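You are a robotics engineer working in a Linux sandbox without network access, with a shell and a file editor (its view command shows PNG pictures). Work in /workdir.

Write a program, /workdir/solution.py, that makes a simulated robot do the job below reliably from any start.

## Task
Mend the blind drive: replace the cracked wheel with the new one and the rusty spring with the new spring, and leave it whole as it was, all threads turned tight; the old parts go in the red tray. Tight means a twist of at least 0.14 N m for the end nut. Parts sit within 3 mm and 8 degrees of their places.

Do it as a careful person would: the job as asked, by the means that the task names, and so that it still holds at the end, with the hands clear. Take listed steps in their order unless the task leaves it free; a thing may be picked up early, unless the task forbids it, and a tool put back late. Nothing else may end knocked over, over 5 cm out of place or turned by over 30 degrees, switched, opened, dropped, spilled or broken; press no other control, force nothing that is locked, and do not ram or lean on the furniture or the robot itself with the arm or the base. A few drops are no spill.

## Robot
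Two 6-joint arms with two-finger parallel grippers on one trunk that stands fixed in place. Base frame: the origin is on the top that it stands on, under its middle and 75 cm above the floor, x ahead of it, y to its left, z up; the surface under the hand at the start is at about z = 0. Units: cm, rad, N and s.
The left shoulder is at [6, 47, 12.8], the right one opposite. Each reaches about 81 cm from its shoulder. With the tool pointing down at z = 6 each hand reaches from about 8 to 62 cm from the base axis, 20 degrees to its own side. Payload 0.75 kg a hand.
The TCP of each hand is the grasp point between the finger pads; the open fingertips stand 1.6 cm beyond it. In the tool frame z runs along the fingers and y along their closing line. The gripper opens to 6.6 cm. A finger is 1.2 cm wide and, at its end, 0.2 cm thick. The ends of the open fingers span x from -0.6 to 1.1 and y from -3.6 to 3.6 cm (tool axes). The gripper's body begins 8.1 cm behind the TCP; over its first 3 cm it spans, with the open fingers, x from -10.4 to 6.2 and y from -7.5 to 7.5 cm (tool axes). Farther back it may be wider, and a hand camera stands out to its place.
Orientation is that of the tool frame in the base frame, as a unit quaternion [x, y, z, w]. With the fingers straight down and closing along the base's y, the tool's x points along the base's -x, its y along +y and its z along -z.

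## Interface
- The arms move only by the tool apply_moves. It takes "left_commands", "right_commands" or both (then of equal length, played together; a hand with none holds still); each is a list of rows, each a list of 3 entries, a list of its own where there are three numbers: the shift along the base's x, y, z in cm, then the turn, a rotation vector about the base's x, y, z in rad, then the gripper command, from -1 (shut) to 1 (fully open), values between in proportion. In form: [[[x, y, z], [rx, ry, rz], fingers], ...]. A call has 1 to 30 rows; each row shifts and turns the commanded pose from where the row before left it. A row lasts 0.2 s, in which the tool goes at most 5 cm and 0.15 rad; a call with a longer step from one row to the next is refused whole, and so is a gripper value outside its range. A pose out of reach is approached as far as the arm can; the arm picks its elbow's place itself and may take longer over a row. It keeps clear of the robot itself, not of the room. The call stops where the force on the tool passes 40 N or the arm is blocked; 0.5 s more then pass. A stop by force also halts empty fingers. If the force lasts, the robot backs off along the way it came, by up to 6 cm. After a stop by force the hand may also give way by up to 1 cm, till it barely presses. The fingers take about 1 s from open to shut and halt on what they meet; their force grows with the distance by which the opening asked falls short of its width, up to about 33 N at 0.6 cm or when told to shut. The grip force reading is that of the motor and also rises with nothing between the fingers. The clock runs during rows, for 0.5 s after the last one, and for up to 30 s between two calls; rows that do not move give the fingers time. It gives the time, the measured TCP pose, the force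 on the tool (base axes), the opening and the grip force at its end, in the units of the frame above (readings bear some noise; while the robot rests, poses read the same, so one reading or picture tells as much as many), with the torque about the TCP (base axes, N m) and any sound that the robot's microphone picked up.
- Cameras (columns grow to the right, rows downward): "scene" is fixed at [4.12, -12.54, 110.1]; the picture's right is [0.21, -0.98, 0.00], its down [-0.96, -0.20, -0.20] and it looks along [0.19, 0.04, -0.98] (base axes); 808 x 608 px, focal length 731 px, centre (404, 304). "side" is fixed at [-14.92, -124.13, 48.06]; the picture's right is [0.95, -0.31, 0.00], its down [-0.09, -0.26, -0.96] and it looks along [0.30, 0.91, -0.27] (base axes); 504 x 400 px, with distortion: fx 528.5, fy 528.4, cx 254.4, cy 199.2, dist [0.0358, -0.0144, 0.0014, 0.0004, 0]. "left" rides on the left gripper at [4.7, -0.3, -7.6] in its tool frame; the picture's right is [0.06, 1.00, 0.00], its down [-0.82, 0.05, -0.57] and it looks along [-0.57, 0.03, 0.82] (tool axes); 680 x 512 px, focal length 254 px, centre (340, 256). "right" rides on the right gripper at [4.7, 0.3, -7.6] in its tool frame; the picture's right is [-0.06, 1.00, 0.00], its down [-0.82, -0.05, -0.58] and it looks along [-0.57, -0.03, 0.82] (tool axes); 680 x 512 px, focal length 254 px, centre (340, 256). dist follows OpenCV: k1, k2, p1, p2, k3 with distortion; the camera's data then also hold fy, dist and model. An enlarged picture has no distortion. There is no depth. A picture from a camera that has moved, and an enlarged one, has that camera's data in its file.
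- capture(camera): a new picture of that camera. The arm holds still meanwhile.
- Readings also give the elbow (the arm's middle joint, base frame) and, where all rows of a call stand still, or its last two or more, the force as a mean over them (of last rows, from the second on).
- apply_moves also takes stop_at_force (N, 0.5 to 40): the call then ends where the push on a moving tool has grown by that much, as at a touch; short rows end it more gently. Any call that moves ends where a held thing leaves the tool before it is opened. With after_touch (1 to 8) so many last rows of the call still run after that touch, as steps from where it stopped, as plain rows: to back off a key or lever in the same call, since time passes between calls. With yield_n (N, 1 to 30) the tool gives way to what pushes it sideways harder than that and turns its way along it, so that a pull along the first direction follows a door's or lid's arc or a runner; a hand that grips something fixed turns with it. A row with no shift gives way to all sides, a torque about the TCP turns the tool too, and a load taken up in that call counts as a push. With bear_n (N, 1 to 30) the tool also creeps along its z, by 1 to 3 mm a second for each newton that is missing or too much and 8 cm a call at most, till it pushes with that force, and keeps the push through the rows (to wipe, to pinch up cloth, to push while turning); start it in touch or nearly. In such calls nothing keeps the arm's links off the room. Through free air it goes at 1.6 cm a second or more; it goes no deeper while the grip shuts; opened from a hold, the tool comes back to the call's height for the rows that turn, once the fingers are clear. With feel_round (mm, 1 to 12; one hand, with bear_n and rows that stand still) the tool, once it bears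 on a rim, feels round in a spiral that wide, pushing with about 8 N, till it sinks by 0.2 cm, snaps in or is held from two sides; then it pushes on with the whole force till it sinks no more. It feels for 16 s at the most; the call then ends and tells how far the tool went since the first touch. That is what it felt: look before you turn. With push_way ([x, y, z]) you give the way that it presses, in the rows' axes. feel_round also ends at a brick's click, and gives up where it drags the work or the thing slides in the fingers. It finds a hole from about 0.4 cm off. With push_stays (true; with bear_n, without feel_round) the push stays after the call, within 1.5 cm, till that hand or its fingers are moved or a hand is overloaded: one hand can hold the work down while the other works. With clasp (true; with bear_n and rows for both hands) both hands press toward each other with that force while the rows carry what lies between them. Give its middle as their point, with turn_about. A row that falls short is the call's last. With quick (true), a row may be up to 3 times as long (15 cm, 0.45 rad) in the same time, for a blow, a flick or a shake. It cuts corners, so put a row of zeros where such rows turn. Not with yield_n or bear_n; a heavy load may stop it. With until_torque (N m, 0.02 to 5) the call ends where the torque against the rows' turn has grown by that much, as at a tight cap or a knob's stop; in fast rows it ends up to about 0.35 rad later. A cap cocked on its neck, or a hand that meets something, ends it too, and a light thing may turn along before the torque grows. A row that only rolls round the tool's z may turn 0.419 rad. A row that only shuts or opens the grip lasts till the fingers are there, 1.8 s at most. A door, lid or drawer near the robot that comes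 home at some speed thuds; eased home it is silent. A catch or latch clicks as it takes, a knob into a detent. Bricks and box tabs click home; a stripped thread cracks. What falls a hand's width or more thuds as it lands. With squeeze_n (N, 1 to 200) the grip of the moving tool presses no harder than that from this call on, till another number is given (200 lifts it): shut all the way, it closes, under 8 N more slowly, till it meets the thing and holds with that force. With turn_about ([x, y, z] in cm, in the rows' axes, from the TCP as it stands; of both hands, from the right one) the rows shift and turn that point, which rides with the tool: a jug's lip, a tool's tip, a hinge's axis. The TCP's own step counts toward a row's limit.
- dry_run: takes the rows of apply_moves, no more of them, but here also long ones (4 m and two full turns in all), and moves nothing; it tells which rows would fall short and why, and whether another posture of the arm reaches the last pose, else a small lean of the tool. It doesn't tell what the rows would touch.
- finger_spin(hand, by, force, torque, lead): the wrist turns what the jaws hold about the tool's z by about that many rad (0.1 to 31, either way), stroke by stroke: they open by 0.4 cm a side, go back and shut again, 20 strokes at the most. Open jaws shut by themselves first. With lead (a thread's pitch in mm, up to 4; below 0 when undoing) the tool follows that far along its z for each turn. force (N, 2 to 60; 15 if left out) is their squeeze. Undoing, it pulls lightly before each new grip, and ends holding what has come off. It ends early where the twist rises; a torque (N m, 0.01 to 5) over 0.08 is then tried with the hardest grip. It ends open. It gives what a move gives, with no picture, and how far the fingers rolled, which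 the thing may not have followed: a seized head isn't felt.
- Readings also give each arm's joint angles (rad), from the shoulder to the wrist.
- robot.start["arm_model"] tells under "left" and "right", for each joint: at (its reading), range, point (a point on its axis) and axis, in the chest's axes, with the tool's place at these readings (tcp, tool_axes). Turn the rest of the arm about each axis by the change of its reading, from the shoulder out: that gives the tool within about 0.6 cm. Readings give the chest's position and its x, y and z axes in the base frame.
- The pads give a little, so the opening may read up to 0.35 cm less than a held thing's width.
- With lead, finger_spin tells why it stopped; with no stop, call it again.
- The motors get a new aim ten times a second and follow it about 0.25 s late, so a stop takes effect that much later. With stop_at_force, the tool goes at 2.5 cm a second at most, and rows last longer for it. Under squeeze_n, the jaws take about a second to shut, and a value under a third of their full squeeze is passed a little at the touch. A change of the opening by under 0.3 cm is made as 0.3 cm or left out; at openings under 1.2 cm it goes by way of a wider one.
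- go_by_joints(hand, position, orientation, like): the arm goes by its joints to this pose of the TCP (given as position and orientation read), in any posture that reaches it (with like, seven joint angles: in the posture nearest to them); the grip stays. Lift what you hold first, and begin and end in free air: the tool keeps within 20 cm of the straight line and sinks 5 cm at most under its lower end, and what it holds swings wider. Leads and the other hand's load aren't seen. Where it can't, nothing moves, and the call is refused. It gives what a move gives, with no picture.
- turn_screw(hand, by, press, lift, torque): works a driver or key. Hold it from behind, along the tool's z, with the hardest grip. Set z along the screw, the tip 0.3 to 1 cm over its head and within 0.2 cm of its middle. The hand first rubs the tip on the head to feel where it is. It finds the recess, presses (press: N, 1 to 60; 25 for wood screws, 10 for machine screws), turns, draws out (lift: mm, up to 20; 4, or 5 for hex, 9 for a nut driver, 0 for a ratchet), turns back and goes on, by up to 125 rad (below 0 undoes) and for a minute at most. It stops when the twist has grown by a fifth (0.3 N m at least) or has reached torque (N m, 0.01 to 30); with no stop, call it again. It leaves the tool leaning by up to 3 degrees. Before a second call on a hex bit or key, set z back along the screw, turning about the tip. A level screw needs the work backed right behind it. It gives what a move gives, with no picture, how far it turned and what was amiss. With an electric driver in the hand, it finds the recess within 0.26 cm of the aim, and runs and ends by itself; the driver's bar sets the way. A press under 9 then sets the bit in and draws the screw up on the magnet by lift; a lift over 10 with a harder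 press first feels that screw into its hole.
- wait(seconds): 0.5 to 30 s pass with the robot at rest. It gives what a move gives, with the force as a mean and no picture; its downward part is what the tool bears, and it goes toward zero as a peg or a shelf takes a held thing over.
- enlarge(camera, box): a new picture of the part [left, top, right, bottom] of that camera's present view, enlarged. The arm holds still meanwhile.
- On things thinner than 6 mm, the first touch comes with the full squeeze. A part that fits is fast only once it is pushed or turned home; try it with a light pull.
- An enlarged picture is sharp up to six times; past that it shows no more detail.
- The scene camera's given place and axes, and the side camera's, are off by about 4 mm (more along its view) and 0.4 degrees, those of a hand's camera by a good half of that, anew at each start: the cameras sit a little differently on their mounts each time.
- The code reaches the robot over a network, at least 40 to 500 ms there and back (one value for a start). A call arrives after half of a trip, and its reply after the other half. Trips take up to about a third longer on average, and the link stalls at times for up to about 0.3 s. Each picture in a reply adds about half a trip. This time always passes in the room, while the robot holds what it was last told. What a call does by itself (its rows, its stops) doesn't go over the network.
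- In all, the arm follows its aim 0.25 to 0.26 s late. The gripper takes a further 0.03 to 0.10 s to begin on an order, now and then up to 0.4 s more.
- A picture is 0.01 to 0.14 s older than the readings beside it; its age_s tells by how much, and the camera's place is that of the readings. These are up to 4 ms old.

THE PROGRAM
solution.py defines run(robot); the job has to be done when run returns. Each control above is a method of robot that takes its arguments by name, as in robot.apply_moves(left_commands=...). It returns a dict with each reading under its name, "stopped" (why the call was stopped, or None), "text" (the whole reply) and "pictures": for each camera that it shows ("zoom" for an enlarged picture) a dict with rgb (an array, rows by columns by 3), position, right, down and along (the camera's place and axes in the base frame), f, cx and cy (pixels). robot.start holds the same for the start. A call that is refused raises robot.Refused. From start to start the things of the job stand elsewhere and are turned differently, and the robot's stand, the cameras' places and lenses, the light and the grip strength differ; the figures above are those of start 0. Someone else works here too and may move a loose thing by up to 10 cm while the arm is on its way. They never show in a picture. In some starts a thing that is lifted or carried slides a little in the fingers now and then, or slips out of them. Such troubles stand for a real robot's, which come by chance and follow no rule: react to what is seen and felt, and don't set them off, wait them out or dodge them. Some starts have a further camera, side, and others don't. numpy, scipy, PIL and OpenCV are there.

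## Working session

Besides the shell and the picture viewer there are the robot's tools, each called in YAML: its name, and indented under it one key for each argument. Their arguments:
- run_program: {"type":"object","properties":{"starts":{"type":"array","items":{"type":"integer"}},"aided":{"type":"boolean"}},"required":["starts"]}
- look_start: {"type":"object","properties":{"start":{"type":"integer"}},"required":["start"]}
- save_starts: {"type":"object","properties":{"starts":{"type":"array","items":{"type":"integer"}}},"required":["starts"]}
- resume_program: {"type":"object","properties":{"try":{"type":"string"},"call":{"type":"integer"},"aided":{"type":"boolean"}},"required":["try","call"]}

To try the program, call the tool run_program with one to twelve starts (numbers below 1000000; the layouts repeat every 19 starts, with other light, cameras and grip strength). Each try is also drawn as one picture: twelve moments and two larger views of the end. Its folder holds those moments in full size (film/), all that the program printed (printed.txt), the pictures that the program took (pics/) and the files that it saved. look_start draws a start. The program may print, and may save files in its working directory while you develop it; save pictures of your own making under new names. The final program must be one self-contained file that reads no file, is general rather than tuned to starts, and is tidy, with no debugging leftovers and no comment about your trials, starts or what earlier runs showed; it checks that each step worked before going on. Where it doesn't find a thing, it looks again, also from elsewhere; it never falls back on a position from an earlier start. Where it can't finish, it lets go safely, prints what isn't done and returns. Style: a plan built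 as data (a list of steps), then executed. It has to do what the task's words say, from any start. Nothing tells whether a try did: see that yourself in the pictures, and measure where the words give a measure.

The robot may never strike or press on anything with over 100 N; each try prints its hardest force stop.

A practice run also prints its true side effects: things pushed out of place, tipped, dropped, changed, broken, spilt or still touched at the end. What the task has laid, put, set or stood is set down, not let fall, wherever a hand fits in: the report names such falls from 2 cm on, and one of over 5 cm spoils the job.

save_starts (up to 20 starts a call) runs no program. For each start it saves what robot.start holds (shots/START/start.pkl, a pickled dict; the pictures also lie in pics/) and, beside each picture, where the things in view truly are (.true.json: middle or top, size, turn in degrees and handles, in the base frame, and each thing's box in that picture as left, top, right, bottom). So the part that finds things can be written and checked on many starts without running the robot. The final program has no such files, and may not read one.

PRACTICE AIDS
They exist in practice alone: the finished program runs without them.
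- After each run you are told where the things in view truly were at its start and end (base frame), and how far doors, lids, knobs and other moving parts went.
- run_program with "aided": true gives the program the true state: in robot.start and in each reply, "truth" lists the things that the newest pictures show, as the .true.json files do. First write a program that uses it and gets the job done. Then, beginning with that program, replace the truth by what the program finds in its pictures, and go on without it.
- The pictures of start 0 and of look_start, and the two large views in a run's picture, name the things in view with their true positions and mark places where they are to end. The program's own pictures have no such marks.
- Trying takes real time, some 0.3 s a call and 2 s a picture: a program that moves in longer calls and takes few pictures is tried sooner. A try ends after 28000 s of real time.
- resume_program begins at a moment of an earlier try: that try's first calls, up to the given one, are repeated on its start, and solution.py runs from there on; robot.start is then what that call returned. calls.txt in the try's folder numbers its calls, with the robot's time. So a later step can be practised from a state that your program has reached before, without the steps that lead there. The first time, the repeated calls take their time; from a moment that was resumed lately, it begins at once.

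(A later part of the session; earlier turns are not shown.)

```bash
cd /workdir && ls && wc -l src/* && cat src/a_geo.py src/b_vis.py
```

```text
arm.py
blk.py
build.py
dev.py
devkit.py
ed.py
ex1.py
ex2.py
ex3.py
ex4.py
ex5.py
ex6.py
fake.py
fake0.py
kin.py
lib.py
mont.py
old
pics
runs
shots
show.py
solution.py
src
start0
tmp
vis.py
  139 src/a_geo.py
  215 src/b_vis.py
   84 src/c_block.py
   73 src/d_parts.py
  270 src/e_arm.py
  275 src/f_bench.py
  228 src/g_work.py
 1284 total
"""Mend the blind drive: strip the pin, bin the old wheel and spring, rebuild it with the new ones.

Lengths are in cm and angles in rad. Poses are 4 x 4 matrices. The origin of a part is the
middle of its underside; that of the block is where the pin's axis meets the mat.
"""
from dataclasses import dataclass
from itertools import product

import cv2
import numpy as np
from numpy.linalg import inv, norm
from scipy.spatial import cKDTree
from scipy.spatial.transform import Rotation


# ---------------------------------------------------------------- geometry

def rot(vector):
    return Rotation.from_rotvec(vector).as_matrix()


def rotvec(matrix):
    return Rotation.from_matrix(matrix).as_rotvec()


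def pose(turn=np.eye(3), place=(0, 0, 0)):
    result = np.eye(4)
    result[:3, :3], result[:3, 3] = turn, place
    return result


def shift(x=0.0, y=0.0, z=0.0):
    return pose(place=(x, y, z))


def spin(angle):
    return pose(rot([0, 0, angle]))


def apply(frame, points):
    return np.asarray(points, float) @ frame[:3, :3].T + frame[:3, 3]


def unit(vectors):
    return vectors / (norm(vectors, axis=-1, keepdims=True) + 1e-12)


def gap(to, start):
    """Shift and turn, in the common axes, that lead from one pose to another."""
    return np.r_[to[:3, 3] - start[:3, 3], rotvec(to[:3, :3] @ start[:3, :3].T)]


def nudged(frame, step):
    """The frame after a shift and turn in its own axes."""
    return frame @ pose(rot(step[3:]), step[:3])


def step_between(start, to):
    change = inv(start) @ to
    return np.r_[change[:3, 3], rotvec(change[:3, :3])]


def between(start, to, share):
    step = gap(to, start) * share
    return pose(rot(step[3:]) @ start[:3, :3], start[:3, 3] + step[:3])


def pointing_down(place, yaw):
    """Tool pose with the fingers down; at yaw 0 the hand camera is on the robot's side."""
    return pose(rot([0, 0, yaw]) @ rot([0, np.pi, 0]), place)


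def tilt_of(frame):
    return np.arccos(np.clip(frame[2, 2], -1, 1))


def lean_of(hand):
    return np.pi - tilt_of(hand)


def upright(frame):
    """The frame stood straight, with its place and its turn about the vertical kept."""
    return shift(*frame[:3, 3]) @ spin(np.arctan2(frame[1, 0] - frame[0, 1], frame[0, 0] + frame[1, 1]))


def corners(low, high):
    return np.array(list(product(*zip(low, high))), float)


def grid(xs, ys):
    return np.stack(np.meshgrid(xs, ys, [0.0], indexing='ij'), -1)[:, :, 0]


def kalman(state, cover, slope, surprise, noise):
    gain = cover @ slope.T @ inv(slope @ cover @ slope.T + noise)
    cover = cover - gain @ slope @ cover
    return state + gain @ surprise, (cover + cover.T) / 2


class Chain:
    """Kinematics of one arm. On either side, a growing last angle turns a lowered hand anticlockwise."""
    JOINTS = [0, 1, 3, 4, 5, 6]

    def __init__(self, start, side):
        model = start['arm_model'][side]
        chest = pose(np.array(start['chest axes']).T, start['chest position'])
        tool_axes = Rotation.from_matrix(np.array(model['tool_axes']).T).as_matrix()
        self.tool = chest @ pose(tool_axes, model['tcp'])
        self.points = apply(chest, model['point'])[self.JOINTS]
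        axes = unit(np.array(model['axis'])[self.JOINTS] @ chest[:3, :3].T)
        self.signs = np.r_[np.ones(5), -np.sign(axes[5] @ self.tool[:3, 2])]
        self.axes, self.rest = axes * self.signs[:, None], self.joints_of(model['at'])

    def joints_of(self, readings):
        return np.array(readings)[self.JOINTS] * self.signs

    def forward(self, joints):
        """The tool's pose and its Jacobian."""
        frame, axes, points = np.eye(4), [], []
        turns = rot(self.axes * (joints - self.rest)[:, None])
        for axis, point, turn in zip(self.axes, self.points, turns):
            axes.append(frame[:3, :3] @ axis)
            points.append(apply(frame, point))
            frame = frame @ pose(turn, point - turn @ point)
        frame = frame @ self.tool
        return frame, np.hstack([np.cross(axes, frame[:3, 3] - np.array(points)), axes]).T

    def place(self, joints):
        return self.forward(joints)[0]

    def solve(self, goal, joints):
        for _ in range(40):
            frame, jacobian = self.forward(joints)
            miss = gap(goal, frame)
            if abs(miss).max() < 1e-5:
                break
            step = np.linalg.lstsq(jacobian, miss, rcond=None)[0]
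            joints = joints + step * min(1, 0.3 / abs(step).max())
        return joints
# ---------------------------------------------------------------- fitting outlines to pictures
# An outline is a function of the eye's place that gives the visible edge points of a thing,
# one a row: the point and the edge's direction, in the thing's own frame.

FEWEST_POINTS = 25


def line(start, end, step=0.25, trim=0.15):
    start, end = np.array(start, float), np.array(end, float)
    length = norm(end - start)
    shares = np.linspace(trim / length, 1 - trim / length, max(int(length / step), 2))[:, None]
    return np.hstack([start + shares * (end - start), 0 * shares + (end - start) / length])


def arc(radius, z, middle=(0, 0), start=0.0, sweep=2 * np.pi, count=48):
    angle = start + (np.arange(count) + 0.5) / count * sweep
    cos, sin = np.cos(angle), np.sin(angle)
    return np.stack([middle[0] + radius * cos, middle[1] + radius * sin, z + 0 * cos, -sin, cos, 0 * cos], 1)


def lobes(radius, z, depth, count=10):
    angle = (np.arange(120) + 0.5) / 120 * 2 * np.pi
    out = np.stack([np.cos(angle), np.sin(angle), 0 * angle], 1)
    reach, slope = radius + depth * np.cos(count * angle), -count * depth * np.sin(count * angle)
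    along = slope[:, None] * out + reach[:, None] * np.cross([0, 0, 1], out)
    return np.hstack([reach[:, None] * out + [0, 0, z], unit(along)])


def flanks(eye, radius, low, high):
    """The two lines along which a cylinder stands out against the ground."""
    away = np.hypot(*eye[:2])
    if away < 1.15 * radius:
        return np.zeros((0, 6))
    angles = np.arctan2(eye[1], eye[0]) + np.arccos(radius / away) * np.array([-1, 1])
    feet = radius * np.stack([np.cos(angles), np.sin(angles)], 1)
    return np.vstack([line((*foot, low), (*foot, high), 0.15, 0.1) for foot in feet])


def behind_box(eye, points, low, high):
    ray = points - eye + 1e-9
    a, b = (np.array(low) - eye) / ray, (np.array(high) - eye) / ray
    return np.maximum(np.minimum(a, b).max(1), 0) < np.minimum(np.maximum(a, b).min(1), 1)


def behind_tube(eye, points, radius, low, high, bore=0.0):
    ray = points - eye + 1e-9
    square, along = (ray[:, :2] ** 2).sum(1), ray[:, :2] @ eye[:2]

    def crossings(r):
        half = np.sqrt(np.maximum(along ** 2 - square * (eye[:2] @ eye[:2] - r * r), 0))
        return (-along - half) / square, (-along + half) / square

    a, b = (low + 0.02 - eye[2]) / ray[:, 2], (high - 0.02 - eye[2]) / ray[:, 2]
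    enter, leave = crossings(radius - 0.02)
    enter = np.maximum(np.maximum(enter, np.minimum(a, b)), 0)
    leave = np.minimum(np.minimum(leave, np.maximum(a, b)), 1)
    hidden = enter < leave
    if bore:
        bore_enter, bore_leave = crossings(bore + 0.02)
        hidden &= (bore_enter > enter) | (bore_leave < leave)
    return hidden


def colour_dot(a, b):
    """Product of two colour gradients that counts a change of hue more than one of brightness."""
    return (a * b).mean(-1) + 3 * ((a * b).mean(-1) - a.mean(-1) * b.mean(-1))


@dataclass
class Fit:
    pose: np.ndarray
    support: float = 0.0            # share of the outline that lies on edges
    count: int = 0                  # its points that do
    weight: np.ndarray = None       # information on the pose, in the thing's axes


class Picture:
    """An image with its camera's pose and a mask of the pixels that are open to view."""

    def __init__(self, rgb, focal, centre, camera, mask=None):
        self.rgb, self.focal, self.centre, self.camera = rgb, focal, np.array(centre, float), camera
        self.size = np.array(rgb.shape[1::-1])
        self.tone = cv2.GaussianBlur(np.sqrt(rgb.astype(np.float32) + 4) * 16, (0, 0), 0.7)
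        self.open = np.ones(rgb.shape[:2], np.uint8) if mask is None else mask

    @classmethod
    def of(cls, shot):
        axes = Rotation.from_matrix(np.array([shot['right'], shot['down'], shot['along']]).T).as_matrix()
        return cls(shot['rgb'], float(shot['f']), (shot['cx'] - 0.5, shot['cy'] - 0.5), pose(axes, shot['position']))

    def without(self, *bodies):
        """The picture less what these bodies, given by their corners, cover."""
        mask = self.open.copy()
        for body in bodies:
            cv2.fillConvexPoly(mask, cv2.convexHull(self.project(body).astype(np.int32)), 0)
        return Picture(self.rgb, self.focal, self.centre, self.camera, mask)

    def coarser(self, detail, place):
        """The picture shrunk to about so many pixels a cm at a place."""
        factor = self.focal / norm(place - self.camera[:3, 3]) / detail
        if factor < 1.2:
            return self
        rgb, mask = (cv2.resize(image, None, fx=1 / factor, fy=1 / factor, interpolation=cv2.INTER_AREA)
                     for image in (self.rgb, self.open))
        return Picture(rgb, self.focal / factor, (self.centre + 0.5) / factor - 0.5, self.camera, mask)

    def project(self, points):
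        seen = (points - self.camera[:3, 3]) @ self.camera[:3, :3]
        return self.centre + self.focal * seen[..., :2] / np.maximum(seen[..., 2:], 0.1)

    def sample(self, image, pixels):
        grid = pixels.astype(np.float32).reshape(len(pixels), -1, 2)
        values = cv2.remap(image, grid[..., 0], grid[..., 1], cv2.INTER_LINEAR, borderMode=cv2.BORDER_REPLICATE)
        return values.reshape(pixels.shape[:-1] + image.shape[2:])

    def shows(self, pixels):
        inside = ((pixels > 3) & (pixels < self.size - 4)).all(-1)
        return inside & (self.sample(self.open, pixels) > 0)

    def colours(self, points):
        """The colours at points, and which of these are in view."""
        pixels = self.project(points)
        return self.sample(self.rgb, pixels).astype(np.float32), self.shows(pixels)

    def eye(self, frame):
        return apply(inv(frame), self.camera[:3, 3])

    def trace(self, outline, frame):
        """Points of an outline that are in view, with their pixels and the edge normals there."""
        edges = outline(self.eye(frame))
        points = apply(frame, edges[:, :3])
        pixels = self.project(points)
        along = unit(self.project(points + 1e-3 * edges[:, 3:] @ frame[:3, :3].T) - pixels)
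        seen = self.shows(pixels) if len(edges) else np.zeros(0, bool)
        return edges[seen, :3], pixels[seen], along[seen, ::-1] * [-1, 1]

    def edges_across(self, pixels, normals, reach):
        """Offsets and strengths of the edges met along each normal."""
        steps, sideways = np.arange(-reach - 2, reach + 3.0), np.arange(-2, 3.0)
        grid = (pixels[:, None, None] + steps[:, None, None] * normals[:, None, None]
                + sideways[:, None] * (normals[:, ::-1] * [1, -1])[:, None, None])
        profile = self.sample(self.tone, grid).mean(2)
        slope = (profile[:, 2:] - profile[:, :-2]) / 2
        strength = np.sqrt(np.maximum(colour_dot(slope, slope), 0))
        before, here, after = strength[:, :-2], strength[:, 1:-1], strength[:, 2:]
        peak = (here > before) & (here >= after) & (here > 1.2)
        offset = steps[2:-2] + 0.5 * (before - after) / np.minimum(before - 2 * here + after, -1e-6)
        return offset * peak, here * peak

    def fit(self, outline, guess, reaches, spread):
        """Pull an outline onto the edges, searching less far (in pixels) in each round."""
        frame, prior = guess, np.diag(1 / np.array(spread, float) ** 2)
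        for reach in reaches:
            points, pixels, normals = self.trace(outline, frame)
            if len(points) < FEWEST_POINTS:
                return Fit(frame)
            offsets, strengths = self.edges_across(pixels, normals, reach + 1)
            view = inv(self.camera) @ frame
            seen = apply(view, points)
            pull = np.c_[normals, -(normals * seen[:, :2]).sum(1) / seen[:, 2]] * self.focal / seen[:, 2:]
            pull = pull @ view[:3, :3]
            slope = np.hstack([pull, np.cross(points, pull)])
            rows, step = np.arange(len(points)), np.zeros(6)
            for sigma in np.maximum(reach * np.array([0.7, 0.6, 0.5, 0.4, 0.35, 0.3]), 0.8):
                near = np.exp(-0.5 * ((offsets - (slope @ step)[:, None]) / sigma) ** 2)
                best = (np.sqrt(np.minimum(strengths, 25)) * near).argmax(1)
                offset, strength = offsets[rows, best], strengths[rows, best]
                miss = offset - slope @ step
                trust = strength / (strength + 3) / (1 + (miss / (0.6 * sigma)) ** 2) / max(sigma, 1) ** 2 / 2
                weight = slope.T @ (slope * trust[:, None]) + prior
                step = np.linalg.solve(weight, slope.T @ (trust * offset) + prior @ step_between(frame, guess))
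            frame = nudged(frame, step)
        good = (strength > 1.5) & (abs(offset - slope @ step) < 1.0)
        return Fit(frame, good.mean(), good.sum(), weight)

    def edge_field(self):
        """Edge direction at each pixel as a doubled-angle vector, so that the contrast's sign drops out."""
        gx, gy = (cv2.Sobel(self.tone, cv2.CV_32F, *order) / 8 for order in ((1, 0), (0, 1)))
        xx, yy, xy = colour_dot(gx, gx), colour_dot(gy, gy), colour_dot(gx, gy)
        return cv2.GaussianBlur(np.dstack([xx - yy, 2 * xy]) * (self.open / (xx + yy + 9))[..., None], (0, 0), 1.2)

    def slide(self, outline, guesses, reach):
        """Slide each guess in its own plane, by about reach cm at most; the best matches come first."""
        field, matches = self.edge_field(), []
        for frame in guesses:
            points, pixels, normals = self.trace(outline, frame)
            if len(points) < FEWEST_POINTS:
                continue
            view = inv(self.camera) @ frame
            middle = apply(view, points.mean(0))
            span = int(reach * self.focal / max(middle[2], 5)) + 1
            corner = np.floor(pixels.min(0)).astype(int)
            cells = np.round(pixels - corner).astype(int)
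            stencil = np.zeros((*(cells.max(0)[::-1] + 1), 2), np.float32)
            doubled = np.c_[normals[:, 0] ** 2 - normals[:, 1] ** 2, 2 * normals.prod(1)]
            np.add.at(stencil, (cells[:, 1], cells[:, 0]), doubled)
            window = cv2.warpAffine(field, np.float32([[1, 0, span - corner[0]], [0, 1, span - corner[1]]]),
                                    (stencil.shape[1] + 2 * span, stencil.shape[0] + 2 * span))
            scores = cv2.matchTemplate(window, stencil, cv2.TM_CCORR)
            row, column = np.unravel_index(scores.argmax(), scores.shape)
            ray = middle + np.array([column - span, row - span, 0]) * middle[2] / self.focal
            moved = ray * (view[:3, 2] @ middle) / (view[:3, 2] @ ray) - middle
            matches.append((scores.max(), self.camera @ shift(*moved) @ view))
        return [frame for _, frame in sorted(matches, key=lambda match: -match[0])]

    def search(self, outline, guesses, reach, spread, count):
        """The best fits of an outline within reach of the guesses, the best first."""
        starts = self.slide(outline, guesses, reach)[:count]
        return sorted((self.fit(outline, start, (6, 4, 3, 2), spread) for start in starts), key=lambda fit: -fit.count)

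    def lock(self, outline, guesses, reach, spread, details):
        """The best fit, found at the first of two details (pixels a cm) and refined at the second."""
        coarse, fine = (self.coarser(detail, guesses[0][:3, 3]) for detail in details)
        fits = coarse.search(outline, guesses, reach, spread, 5)
        return fine.fit(outline, fits[0].pose, (5, 4, 3, 2), spread) if fits else Fit(guesses[0])
```

```bash
cd /workdir && cat src/c_block.py src/d_parts.py src/e_arm.py
```

```text
# ---------------------------------------------------------------- shapes

MAT = 0.6                           # thickness of the mat
PIN_TOP = 10.28
FINGER_END = 1.63                   # how far the fingertips stand beyond the TCP
FULL_OPENING = 6.6


def guard_outline(_eye):
    return np.vstack([arc(2.844, 3.914, count=120), arc(2.5, 3.914, count=120)])


def plate_edges():
    """Edges of the steel bracket on the block and of the chain guard."""
    edges = [line((-2.2, -3.594, 2.46), (2.2, -3.594, 2.46), 0.2), guard_outline(None)[::3]]
    edges += [line((-3.6, y, 4.458), (3.6, y, 4.458)) for y in (4.125, 4.389)]
    for side in (-1, 1):
        x = 3.587 * side
        edges += [line((x, -2.2, 2.46), (x, -0.9, 2.46), 0.15), line((x, 0.9, 2.46), (x, 4.1, 2.46), 0.2),
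                  line((x, 4.125, 2.6), (x, 4.125, 4.5), 0.2),
                  arc(1.444, 2.46, (2.143 * side, -2.15), (side - 3) * np.pi / 4, np.pi / 2, 10),
                  line((5.776 * side, -0.8, 2.428), (5.776 * side, 0.8, 2.428), 0.12)]
        edges += [line((3.7 * side, y, 2.428), (5.72 * side, y, 2.428), 0.15) for y in (-0.795, 0.795)]
    return np.vstack(edges + [arc(0.304, PIN_TOP, count=20)])


def block_outline(tubes):
    """Outline of the block, less what the tubes (radius, low, high) on its pin hide."""
    fixed, half, height, rounding = plate_edges(), (7.0, 5.0), 2.19, 0.254

    def outline(eye):
        edges = [fixed]
        for axis in (0, 1):
            for side in (-1, 1):
                outside = side * eye[axis] > half[axis]
                middle = np.array([half[axis] - rounding, rounding if outside else height - rounding])
                out, z = middle + rounding * unit(np.array([side * eye[axis], eye[2]]) - middle)[::-1] * [1, -1]
                ends = [(side * out, end, z) if axis == 0 else (end, side * out, z)
                        for end in (0.4 - half[1 - axis], half[1 - axis] - 0.4)]
                edges.append(line(*ends, 0.4))
        edges = np.vstack(edges)
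        points = edges[:, :3]
        hidden = behind_box(eye, points, (-3.57, 4.2, 2.2), (3.57, 4.35, 4.37))
        for tube in [(2.75, 2.5, 3.9, 2.65), (0.55, 2.5, 8.7), *tubes]:
            hidden |= behind_tube(eye, points, *tube)
        return edges[~hidden]

    return outline


BLOCK_BODIES = [corners((-7, -5, 0), (7, 5, 2.5)), corners((-3.6, -3, 2), (3.6, 4.4, 4.5)),
                corners((-1.8, -1.8, 4), (1.8, 1.8, PIN_TOP))]
BLOCK_POINTS = np.vstack([grid(np.linspace(-7, 7, 11), np.linspace(-5, 5, 8)).reshape(-1, 3) + [0, 0, 2.4],
                          line((-3.6, 4.3, 4.5), (3.6, 4.3, 4.5), 1)[:, :3], arc(2.85, 4, count=12)[:, :3],
                          *[arc(1.5, z, count=8)[:, :3] for z in (6, 8, PIN_TOP)]])
TRAY_HALF, TRAY_FLOOR, TRAY_RIM = np.array([6.5, 5.0]), 0.4, 2.2
TRAY_POINTS = np.array([point for point in grid(*np.linspace(0.3 - TRAY_HALF, TRAY_HALF - 0.3, 11).T).reshape(-1, 3)
                        if (abs(point[:2]) > TRAY_HALF - 0.4).any()]) + [0, 0, TRAY_RIM]
TRUNK_POINTS = np.vstack([arc(5.5 if z < 12 else 2.5, z, count=16)[:, :3] for z in range(2, 40, 2)])

# Sharp edges of the open finger on the tool's +y side, and the corners of its whole body.
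FINGER_EDGES = [((0.83, 3.3, 1.628), (-0.116, 3.3, 1.632), 0.08), ((-0.116, 3.3, 1.632), (-1.204, 3.295, -4.8), 0.25),
                ((0.458, 3.308, -0.521), (-0.557, 3.312, -5.76), 0.25),
                ((0.458, 3.308, -0.521), (1.599, 3.298, -4.69), 0.25),
                ((0.934, 3.598, 1.3), (2.356, 4.793, -4.2), 0.25)]
FINGER_BODY = np.array([(0.95, 3.25, 1.72), (-0.2, 3.25, 1.72), (0.95, 3.65, 1.72), (-1.3, 3.25, -4.8),
                        (2.5, 3.25, -4.2), (2.5, 5.0, -4.2), (-1.3, 7.0, -4.8), (2.5, 7.0, -4.8)])


def finger_outline(_eye):
    return np.vstack([line(np.multiply(start, mirror), np.multiply(end, mirror), step)
                      for mirror in ((1, 1, 1), (1, -1, 1)) for start, end, step in FINGER_EDGES])


def finger_bodies(opening):
    body = FINGER_BODY - [0, (FULL_OPENING - opening) / 2, 0]
    return [body, body * [1, -1, 1]]


def gripper_boxes(opening):
    """Boxes, by their opposite corners in the tool's frame, that hold the fingers and the gripper's body."""
    slices = [(-0.7, 1.3, 1.0, 0.3, FINGER_END), (-0.9, 1.8, 2.0, -1.5, 0.3), (-1.3, 2.5, 4.0, -8.1, -1.5)]
    return [((back, -opening / 2 - side, root), (front, opening / 2 + side, end))
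            for back, front, side, root, end in slices] + [((-10.4, -7.5, -20), (6.2, 7.5, -8.1))]
@dataclass(frozen=True)
class Shape:
    """A round part. All heights but the seat's are above its underside."""
    rings: tuple                    # sharp edges: radius, height and, if lobed, the lobes' depth
    tubes: tuple                    # solids: radius, low, high, bore
    width: float                    # between the fingers
    tip: float                      # height of the fingertips when it is held
    seat: float                     # height of its underside on the pin
    smooth: bool = True             # its walls have straight flanks

    @property
    def radius(self):
        return max(ring[0] for ring in self.rings)

    @property
    def height(self):
        return max(tube[2] for tube in self.tubes)

    @property
    def lobed(self):
        return any(len(ring) > 2 for ring in self.rings)

    @property
    def hold(self):
        """Height of the TCP when it is held."""
        return self.tip + FINGER_END

    def grasp(self, lean):
        """The hand's pose on it, leaning about the fingers' closing line."""
        pivot = shift(z=self.tip + 0.3 + 0.6 * abs(lean))
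        return pivot @ pose(rot([0, lean, 0])) @ pointing_down((0, 0, FINGER_END - 0.3), 0)

    def rims(self, margin=0.0):
        return np.vstack([arc(self.radius + margin, z, count=12)[:, :3] for z in (-margin, self.height + margin)])

    def tubes_at(self, z):
        return [(radius, low + z, high + z, bore) for radius, low, high, bore in self.tubes]

    def outline(self, others=()):
        """Its outline, less what it hides of itself and what other tubes on its axis hide."""
        rings = [arc(*ring, count=60) if len(ring) == 2 else lobes(*ring) for ring in self.rings]

        def outline(eye):
            sides = [flanks(eye, radius + 0.02, low, high) for radius, low, high, _ in self.tubes if self.smooth]
            edges = np.vstack(rings + sides)
            hidden = np.any([behind_tube(eye, edges[:, :3], *tube) for tube in [*self.tubes, *others]], 0)
            return edges[~hidden]

        return outline

    def skin(self, eye):
        """Points on the wall that faces the eye and on the top."""
        radius, low, high, bore = self.tubes[-1]
        facing = np.arctan2(eye[1], eye[0]) - 1
        walls = [arc(radius, z, start=facing, sweep=2, count=12) for z in np.linspace(low, high, 6)[1:-1]]
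        return np.vstack(walls + [arc((radius + bore) / 2, high, count=24)])[:, :3]


WHEEL = Shape(((1.347, 2.6), (0.633, 2.6), (2.397, 1.0), (2.396, 0.054), (1.396, 1.135)),
              ((2.38, 0, 1, 0), (1.33, 1, 2.6, 0.63)), width=2.7, tip=1.35, seat=2.8)
SPRING = Shape(((0.877, 1.58), (0.677, 1.67), (0.882, 0.26)), ((0.88, 0.1, 1.6, 0.7),), width=1.7, tip=0.5, seat=5.35)
ADAPTER = Shape(((1.768, 3.5), (0.647, 3.5), (1.809, -0.02)), ((1.76, 0, 3.5, 0.65),),
                width=3.5, tip=2.0, seat=4.12, smooth=False)
COLLAR = Shape(((1.254, 0.9), (1.299, 0.823), (0.706, 0.89), (0.626, 0.805), (1.298, 0.03), (0.625, 0.07)),
               ((1.28, 0.06, 0.82, 0.64),), width=2.5, tip=0.2, seat=7.64)
NUT = Shape(((0.429, 1.4), (1.313, 1.415, 0.075), (1.408, 0.085, 0.08)), ((1.25, 0, 1.4, 0.43),),
            width=2.7, tip=0.15, seat=8.62, smooth=False)
BARE_PIN = [(0.6, 0, 8.4, 0), (0.42, 8.4, PIN_TOP, 0), (2.85, 2.5, 3.95, 2.5)]

# Name, shape, whether it is brown or yellow, whether it is on the pin at first; from the bottom up.
PARTS = [('cracked wheel', WHEEL, True, True), ('new wheel', WHEEL, False, False),
         ('rusty spring', SPRING, True, True), ('new spring', SPRING, False, False),
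         ('tube adapter', ADAPTER, False, True), ('brass collar', COLLAR, True, True), ('end nut', NUT, False, True)]
# ---------------------------------------------------------------- one arm

CRUISE = 16.5                       # height of the TCP at which any held part clears the pin
ROLL_LIMIT = 2.95
WRIST = np.array([0, 0, 20.0])      # from the TCP of a lowered hand to its wrist
REACH, NEAREST = 58.8, 18.5         # of the wrist from the shoulder, and from the shoulder's axis
INWARD_LIMIT = 1.33                 # how far the shoulder turns toward the trunk
LEEWAY = 1.2                        # how far the arm can go beyond what is planned with


class Trouble(Exception):
    """A step did not work out."""


class Arm:
    """Moves a hand to true poses in spite of soft, sticking joints and offset readings.

    Each joint rests below its aim by a sag and follows it only outside a band of friction.
    Both are learnt on the way, and every aim is set ahead by them.
    """

    def __init__(self, robot, side):
        self.robot, self.side = robot, side
        self.chain = Chain(robot.start, side)
        self.shoulder = self.chain.points[1]
        self.inward = -np.sign(self.shoulder[1])
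        self.offsets = np.zeros(6)                  # true joint angles less the read ones
        self.sag = np.array([0, -17, -8, 0, -2, 0]) * 1e-3
        self.band = np.array([6, 10.5, 8, 2, 2, 5]) * 1e-3
        self.play_cover = np.diag(np.array([1, 5, 4, 2, 3, 2, 1.5, 2.5, 2, 1, 1, 2]) * 1e-3) ** 2
        self.aim = None                             # commanded joint angles, while they are known
        self.asked = FULL_OPENING                   # commanded opening
        self.load = None                            # the part in the fingers
        self.note(robot.start)
        picture = Picture.of(robot.start['pictures'][side])
        self.lens = picture.focal, picture.centre + 0.5, picture.size
        self.told_mount = inv(picture.camera) @ self.hand
        fingers = picture.lock(finger_outline, [self.hand @ shift(z=z) for z in (-0.4, 0, 0.4)], 0.8,
                               (0.5, 0.5, 0.5, 0.004, 0.004, 0.004), (30, 30))
        self.mount = inv(picture.camera) @ (fingers.pose if fingers.support > 0.6 else self.hand)

    def note(self, reply):
        reading = {key[len(self.side) + 1:]: value for key, value in reply.items() if key.startswith(self.side + '_')}
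        read = pose(Rotation.from_quat(reading['orientation']).as_matrix(), reading['position'])
        self.joints = self.chain.solve(read, self.chain.joints_of(reading['joint angles']))
        self.opening, self.elbow = reading['opening'], np.array(reading['elbow'])
        self.twist = read[:3, 2] @ reading['wrist_torque']
        return reply

    @property
    def hand(self):
        return self.chain.place(self.joints + self.offsets)

    @property
    def camera(self):
        return self.hand @ inv(self.mount)

    def bodies(self):
        """Corners of boxes round the arm's links and its gripper."""
        cube = corners((-4, -4, -4), (4, 4, 4))
        pivots = [self.shoulder, self.elbow, apply(self.hand, -WRIST)]
        links = [np.vstack([start + cube, end + cube]) for start, end in zip(pivots, pivots[1:])]
        return links + [apply(self.hand, corners(*box)) for box in gripper_boxes(self.opening)]

    def bearing(self, wrists):
        """Distance from the shoulder's axis and inward angle of wrist places, each with its limit."""
        x, y, z = np.moveaxis(wrists - self.shoulder, -1, 0)
        radius = np.hypot(x, y)
        return (radius, np.sqrt(np.maximum(REACH ** 2 - z ** 2, 0)),
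                np.arctan2(self.inward * y, x), INWARD_LIMIT + self.offsets[0] - LEEWAY / radius)

    def spare(self, wrists):
        """How far these places of the wrist lie within the arm's range."""
        radius, reach, angle, limit = self.bearing(wrists)
        return np.min([reach - radius, radius - NEAREST, (limit - angle) * radius], 0)

    def raised(self, hand, height, margin=0.0):
        """A hand pose at another height, drawn sideways into the arm's range."""
        hand = shift(z=height - hand[2, 3]) @ hand
        wrist = apply(hand, -WRIST)
        radius, reach, angle, limit = self.bearing(wrist)
        radius = np.clip(radius, NEAREST, reach - margin)
        return shift(*(self.polar(radius, min(angle, limit)) - wrist)[:2]) @ hand

    def polar(self, radius, angle, height=0.0):
        return np.r_[self.shoulder[:2] + radius * np.array([np.cos(angle), self.inward * np.sin(angle)]), height]

    def facing(self, place, roll=0.0):
        """The lowered hand at a place, with its wrist rolled this far."""
        away = place - self.shoulder
        return pointing_down(place, np.arctan2(away[1], away[0]) + roll)

    def joints_for(self, goal, near):
        """Read joint angles that truly give the goal, the wrist's roll kept within its range."""
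        change = goal[:3, :3].T @ self.chain.place(near + self.offsets)[:3, :3]
        unroll = np.arctan2(change[1, 0] - change[0, 1], change[0, 0] + change[1, 1])
        joints = self.chain.solve(goal @ spin(unroll), near + self.offsets) - self.offsets
        joints[5] = np.clip((joints[5] + unroll + np.pi) % (2 * np.pi) - np.pi, -ROLL_LIMIT, ROLL_LIMIT)
        return joints

    def take_charge(self):
        """If the arm's aim is not known, give it an absolute one from which rows can be reckoned."""
        if self.aim is None:
            goal = self.chain.place(self.joints + self.sag)
            self.note(self.robot.go_by_joints(hand=self.side, position=goal[:3, 3].tolist(),
                                              orientation=Rotation.from_matrix(goal[:3, :3]).as_quat().tolist()))
            self.aim = self.chain.solve(goal, self.joints)

    def play(self, steps, **options):
        """Play shifts and turns as rows. Gives the reason if they were stopped, and then the aim is not known."""
        aim, self.aim = self.aim, None
        grip = min(2 * self.asked / FULL_OPENING - 1, 1)
        rows = [[step[:3], step[3:], grip] for step in np.round(steps, 6).tolist()]
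        for first in range(0, len(rows), 30):
            reply = self.note(self.robot.apply_moves(**{self.side + '_commands': rows[first:first + 30]}, **options))
            if reply['stopped']:
                return reply['stopped']
        self.aim = aim

    def steps_to(self, aims, turn_a_row=0.145):
        """Shifts and turns that take the aim through sets of joint angles."""
        frames = [self.chain.place(self.aim)]
        for aim in aims:
            way = self.chain.forward(aim)[1] @ (aim - self.aim)
            count = int(max(norm(way[:3]) / 4.5, norm(way[3:]) / turn_a_row)) + 1
            frames += [self.chain.place(joints) for joints in np.linspace(self.aim, aim, count + 1)[1:]]
            self.aim = aim
        return [gap(to, start) for start, to in zip(frames, frames[1:])]

    def move(self, *goals, pace=3.0, free=True):
        """Go through the goals in straight lines, by about pace cm a row. Not free: in touch with something."""
        self.take_charge()
        start = joints = self.joints
        push = np.clip(self.aim - joints - self.sag, -self.band, self.band)
        run, aims = np.zeros(6), []
        for goal in goals:
            if self.spare(apply(goal, -WRIST)) < -LEEWAY:
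                raise Trouble(f'the {self.side} arm does not reach so far')
            first, last = joints, self.joints_for(goal, joints)
            ends = [self.chain.place(np.r_[(end + self.offsets)[:5], 0]) for end in (first, last)]
            way = gap(*ends)
            count = int(1.3 * max(norm(way[:3]) / pace, norm(way[3:]) / 0.11, abs(last - first)[5] / 0.11)) + 1
            for share in np.arange(1, count + 1) / count:
                share -= 0.05 * np.sin(2 * np.pi * share)
                ahead = self.chain.solve(between(*ends, share), np.r_[(joints + self.offsets)[:5], 0]) - self.offsets
                ahead[5] = first[5] + (last - first)[5] * share
                step, joints = ahead - joints, ahead
                run = np.where(run * step > 0, run + step, step)
                push = np.clip(push + 10 * step, -self.band, self.band)
                aims.append(joints + self.sag + push)
        stopped = self.play(self.steps_to(aims + aims[-1:]))
        if stopped or norm(self.hand[:3, 3] - goals[-1][:3, 3]) > 2:
            self.aim = None
            raise Trouble(f"the {self.side} arm was stopped: {stopped or 'it fell short'}")
        if free:
            self.learn_play(start, push, run)

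    def learn_play(self, start, push, run):
        travel = norm((self.joints - start)[1:3])
        self.play_cover += np.diag(np.r_[np.array([0, 1, 1, 0, 0.3, 0]) * 0.015 * travel + 0.0007, [0.0003] * 6]) ** 2
        way, lag = np.sign(push), self.aim - self.joints
        surprise = lag - self.sag - way * self.band
        went = (abs(run) > 0.01) | ((self.joints - start) * way > 0.0015) | (surprise * way > 0)
        slid = went & (abs(push) >= self.band)
        if slid.any():
            spread = inv(self.chain.forward(self.joints)[1]) * [0.02, 0.02, 0.02, 0.003, 0.003, 0.003]
            noise = (spread @ spread.T + 0.0007 ** 2 * np.eye(6))[slid][:, slid]
            play, self.play_cover = kalman(np.r_[self.sag, self.band], self.play_cover,
                                           np.hstack([np.eye(6), np.diag(way)])[slid], surprise[slid], noise)
            self.sag, self.band = play[:6], np.clip(play[6:], 0.0005, 0.03)
        self.sag = np.clip(self.sag, lag - self.band - 0.003, lag + self.band + 0.003)

    def travel(self, goal):
        """Go to a pose, by way of the cruising height unless it is near."""
        way = gap(goal, self.hand)
        far = norm(way[:2]) > 2 or norm(way[3:]) > 0.6
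        low_ends = [end for end in (self.hand, goal) if far and end[2, 3] < CRUISE - 0.3]
        self.move(*[self.raised(end, CRUISE) for end in low_ends], goal)

    def approach(self, goal, heights):
        """Come down on a pose in ever shorter stages, each of which corrects the last."""
        for height in heights:
            self.move(shift(z=height) @ goal, pace=0.8)

    def touch_down(self, goal, depth):
        """Go down from a pose, by so much at most, till the hand is held up. Tells whether it was."""
        for below in np.arange(0, depth + 0.6, 0.3):
            self.move(shift(z=-below) @ goal, pace=0.5, free=False)
            if self.hand[2, 3] > goal[2, 3] - below + 0.33:
                self.ease()
                return True
        return False

    def ease(self):
        """Stop pushing: aim at where the arm is."""
        self.take_charge()
        self.play(self.steps_to([self.joints + self.sag]))

    def roll(self, angle, rise=0.0, turn_a_row=0.4, **options):
        """Roll the wrist while rising. Tells whether that was stopped."""
        self.take_charge()
        end = self.chain.solve(shift(z=rise) @ self.chain.place(self.aim), self.aim) + [0, 0, 0, 0, 0, angle]
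        return bool(self.play(self.steps_to([end, end], turn_a_row), **options))

    def set_fingers(self, opening, **options):
        """Open to so many cm; 0 shuts."""
        self.asked = opening
        self.play(np.zeros((2, 6)), **options)

    def look(self, points=None):
        """A picture from the hand's camera, enlarged to just show the points if any are given."""
        if points is None:
            picture = Picture.of(self.robot.capture(camera=self.side)['pictures'][self.side])
        else:
            box = enlarged_box(apply(inv(self.camera), points), *self.lens)
            picture = Picture.of(self.robot.enlarge(camera=self.side, box=box)['pictures']['zoom'])
        self.joints = self.chain.solve(picture.camera @ self.told_mount, self.joints)
        picture.camera = self.camera
        return picture.without(*[apply(self.hand, body) for body in finger_bodies(self.opening)])

    def past_load(self, picture):
        """The picture less what the held part covers."""
        return picture.without(apply(self.hand @ self.load.pose, self.load.shape.rims(0.1))) if self.load else picture


def enlarged_box(points, focal, centre, size, margin=10):
    """The part of a camera's view that holds points given in its frame."""
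    pixels = centre + focal * points[:, :2] / np.maximum(points[:, 2:], 1)
    low, high = np.clip(pixels.min(0) - margin, 0, size), np.clip(pixels.max(0) + margin, 0, size)
    half = np.maximum((high - low) / 2, size / 12)
    middle = np.clip((low + high) / 2, half, size - half)
    return [int(value) for value in np.r_[middle - half, middle + half]]


class Calibration:
    """Keeps the block's pose, the joint offsets and the camera mounts in step with all views of the block."""

    def __init__(self, arms):
        self.arms, self.block = arms, None
        offsets, mount = np.radians([1.5, 1.5, 1.5, 4, 4, 3]), [0.04, 0.04, 0.05, 0.005, 0.005, 0.005]
        self.cover = np.diag(np.r_[0, 0, 0, np.tile(np.r_[offsets, mount], len(arms))] ** 2)
        self.last_joints = {arm.side: arm.joints for arm in arms}

    def doubt_block(self, distance, angle):
        self.cover[:3, :3] += np.diag([distance, distance, angle]) ** 2

    def update(self, arm, fit):
        first = 3 + 12 * self.arms.index(arm)
        own, seen = np.r_[0:3, first:first + 12], inv(arm.camera) @ fit.pose
        travel = norm((arm.joints - self.last_joints[arm.side])[:5])
        self.last_joints[arm.side] = arm.joints
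        self.cover[own[3:9], own[3:9]] += (0.0005 + 0.008 * travel) ** 2

        def varied(change):
            block = shift(*change[:2]) @ self.block @ spin(change[2])
            return block, arm.offsets + change[3:9], nudged(arm.mount, change[9:])

        def miss(change):
            block, offsets, mount = varied(change)
            return step_between(mount @ inv(arm.chain.place(arm.joints + offsets)) @ block, seen)

        noise = 4 * inv(fit.weight) + np.diag([0.01, 0.01, 0.02, 0.001, 0.001, 0.001]) ** 2
        change = np.zeros(len(self.cover))
        for _ in range(3):
            left, slope = miss(change[own]), np.zeros((6, len(change)))
            slope[:, own] = np.array([left - miss(change[own] + 1e-4 * axis) for axis in np.eye(15)]).T / 1e-4
            change, cover = kalman(0 * change, self.cover, slope, left + slope @ change, noise)
        self.cover, self.block = cover, varied(change[own])[0]
        for each, step in zip(self.arms, change[3:].reshape(-1, 12)):
            each.offsets, each.mount = each.offsets + step[:6], nudged(each.mount, step[6:])
```

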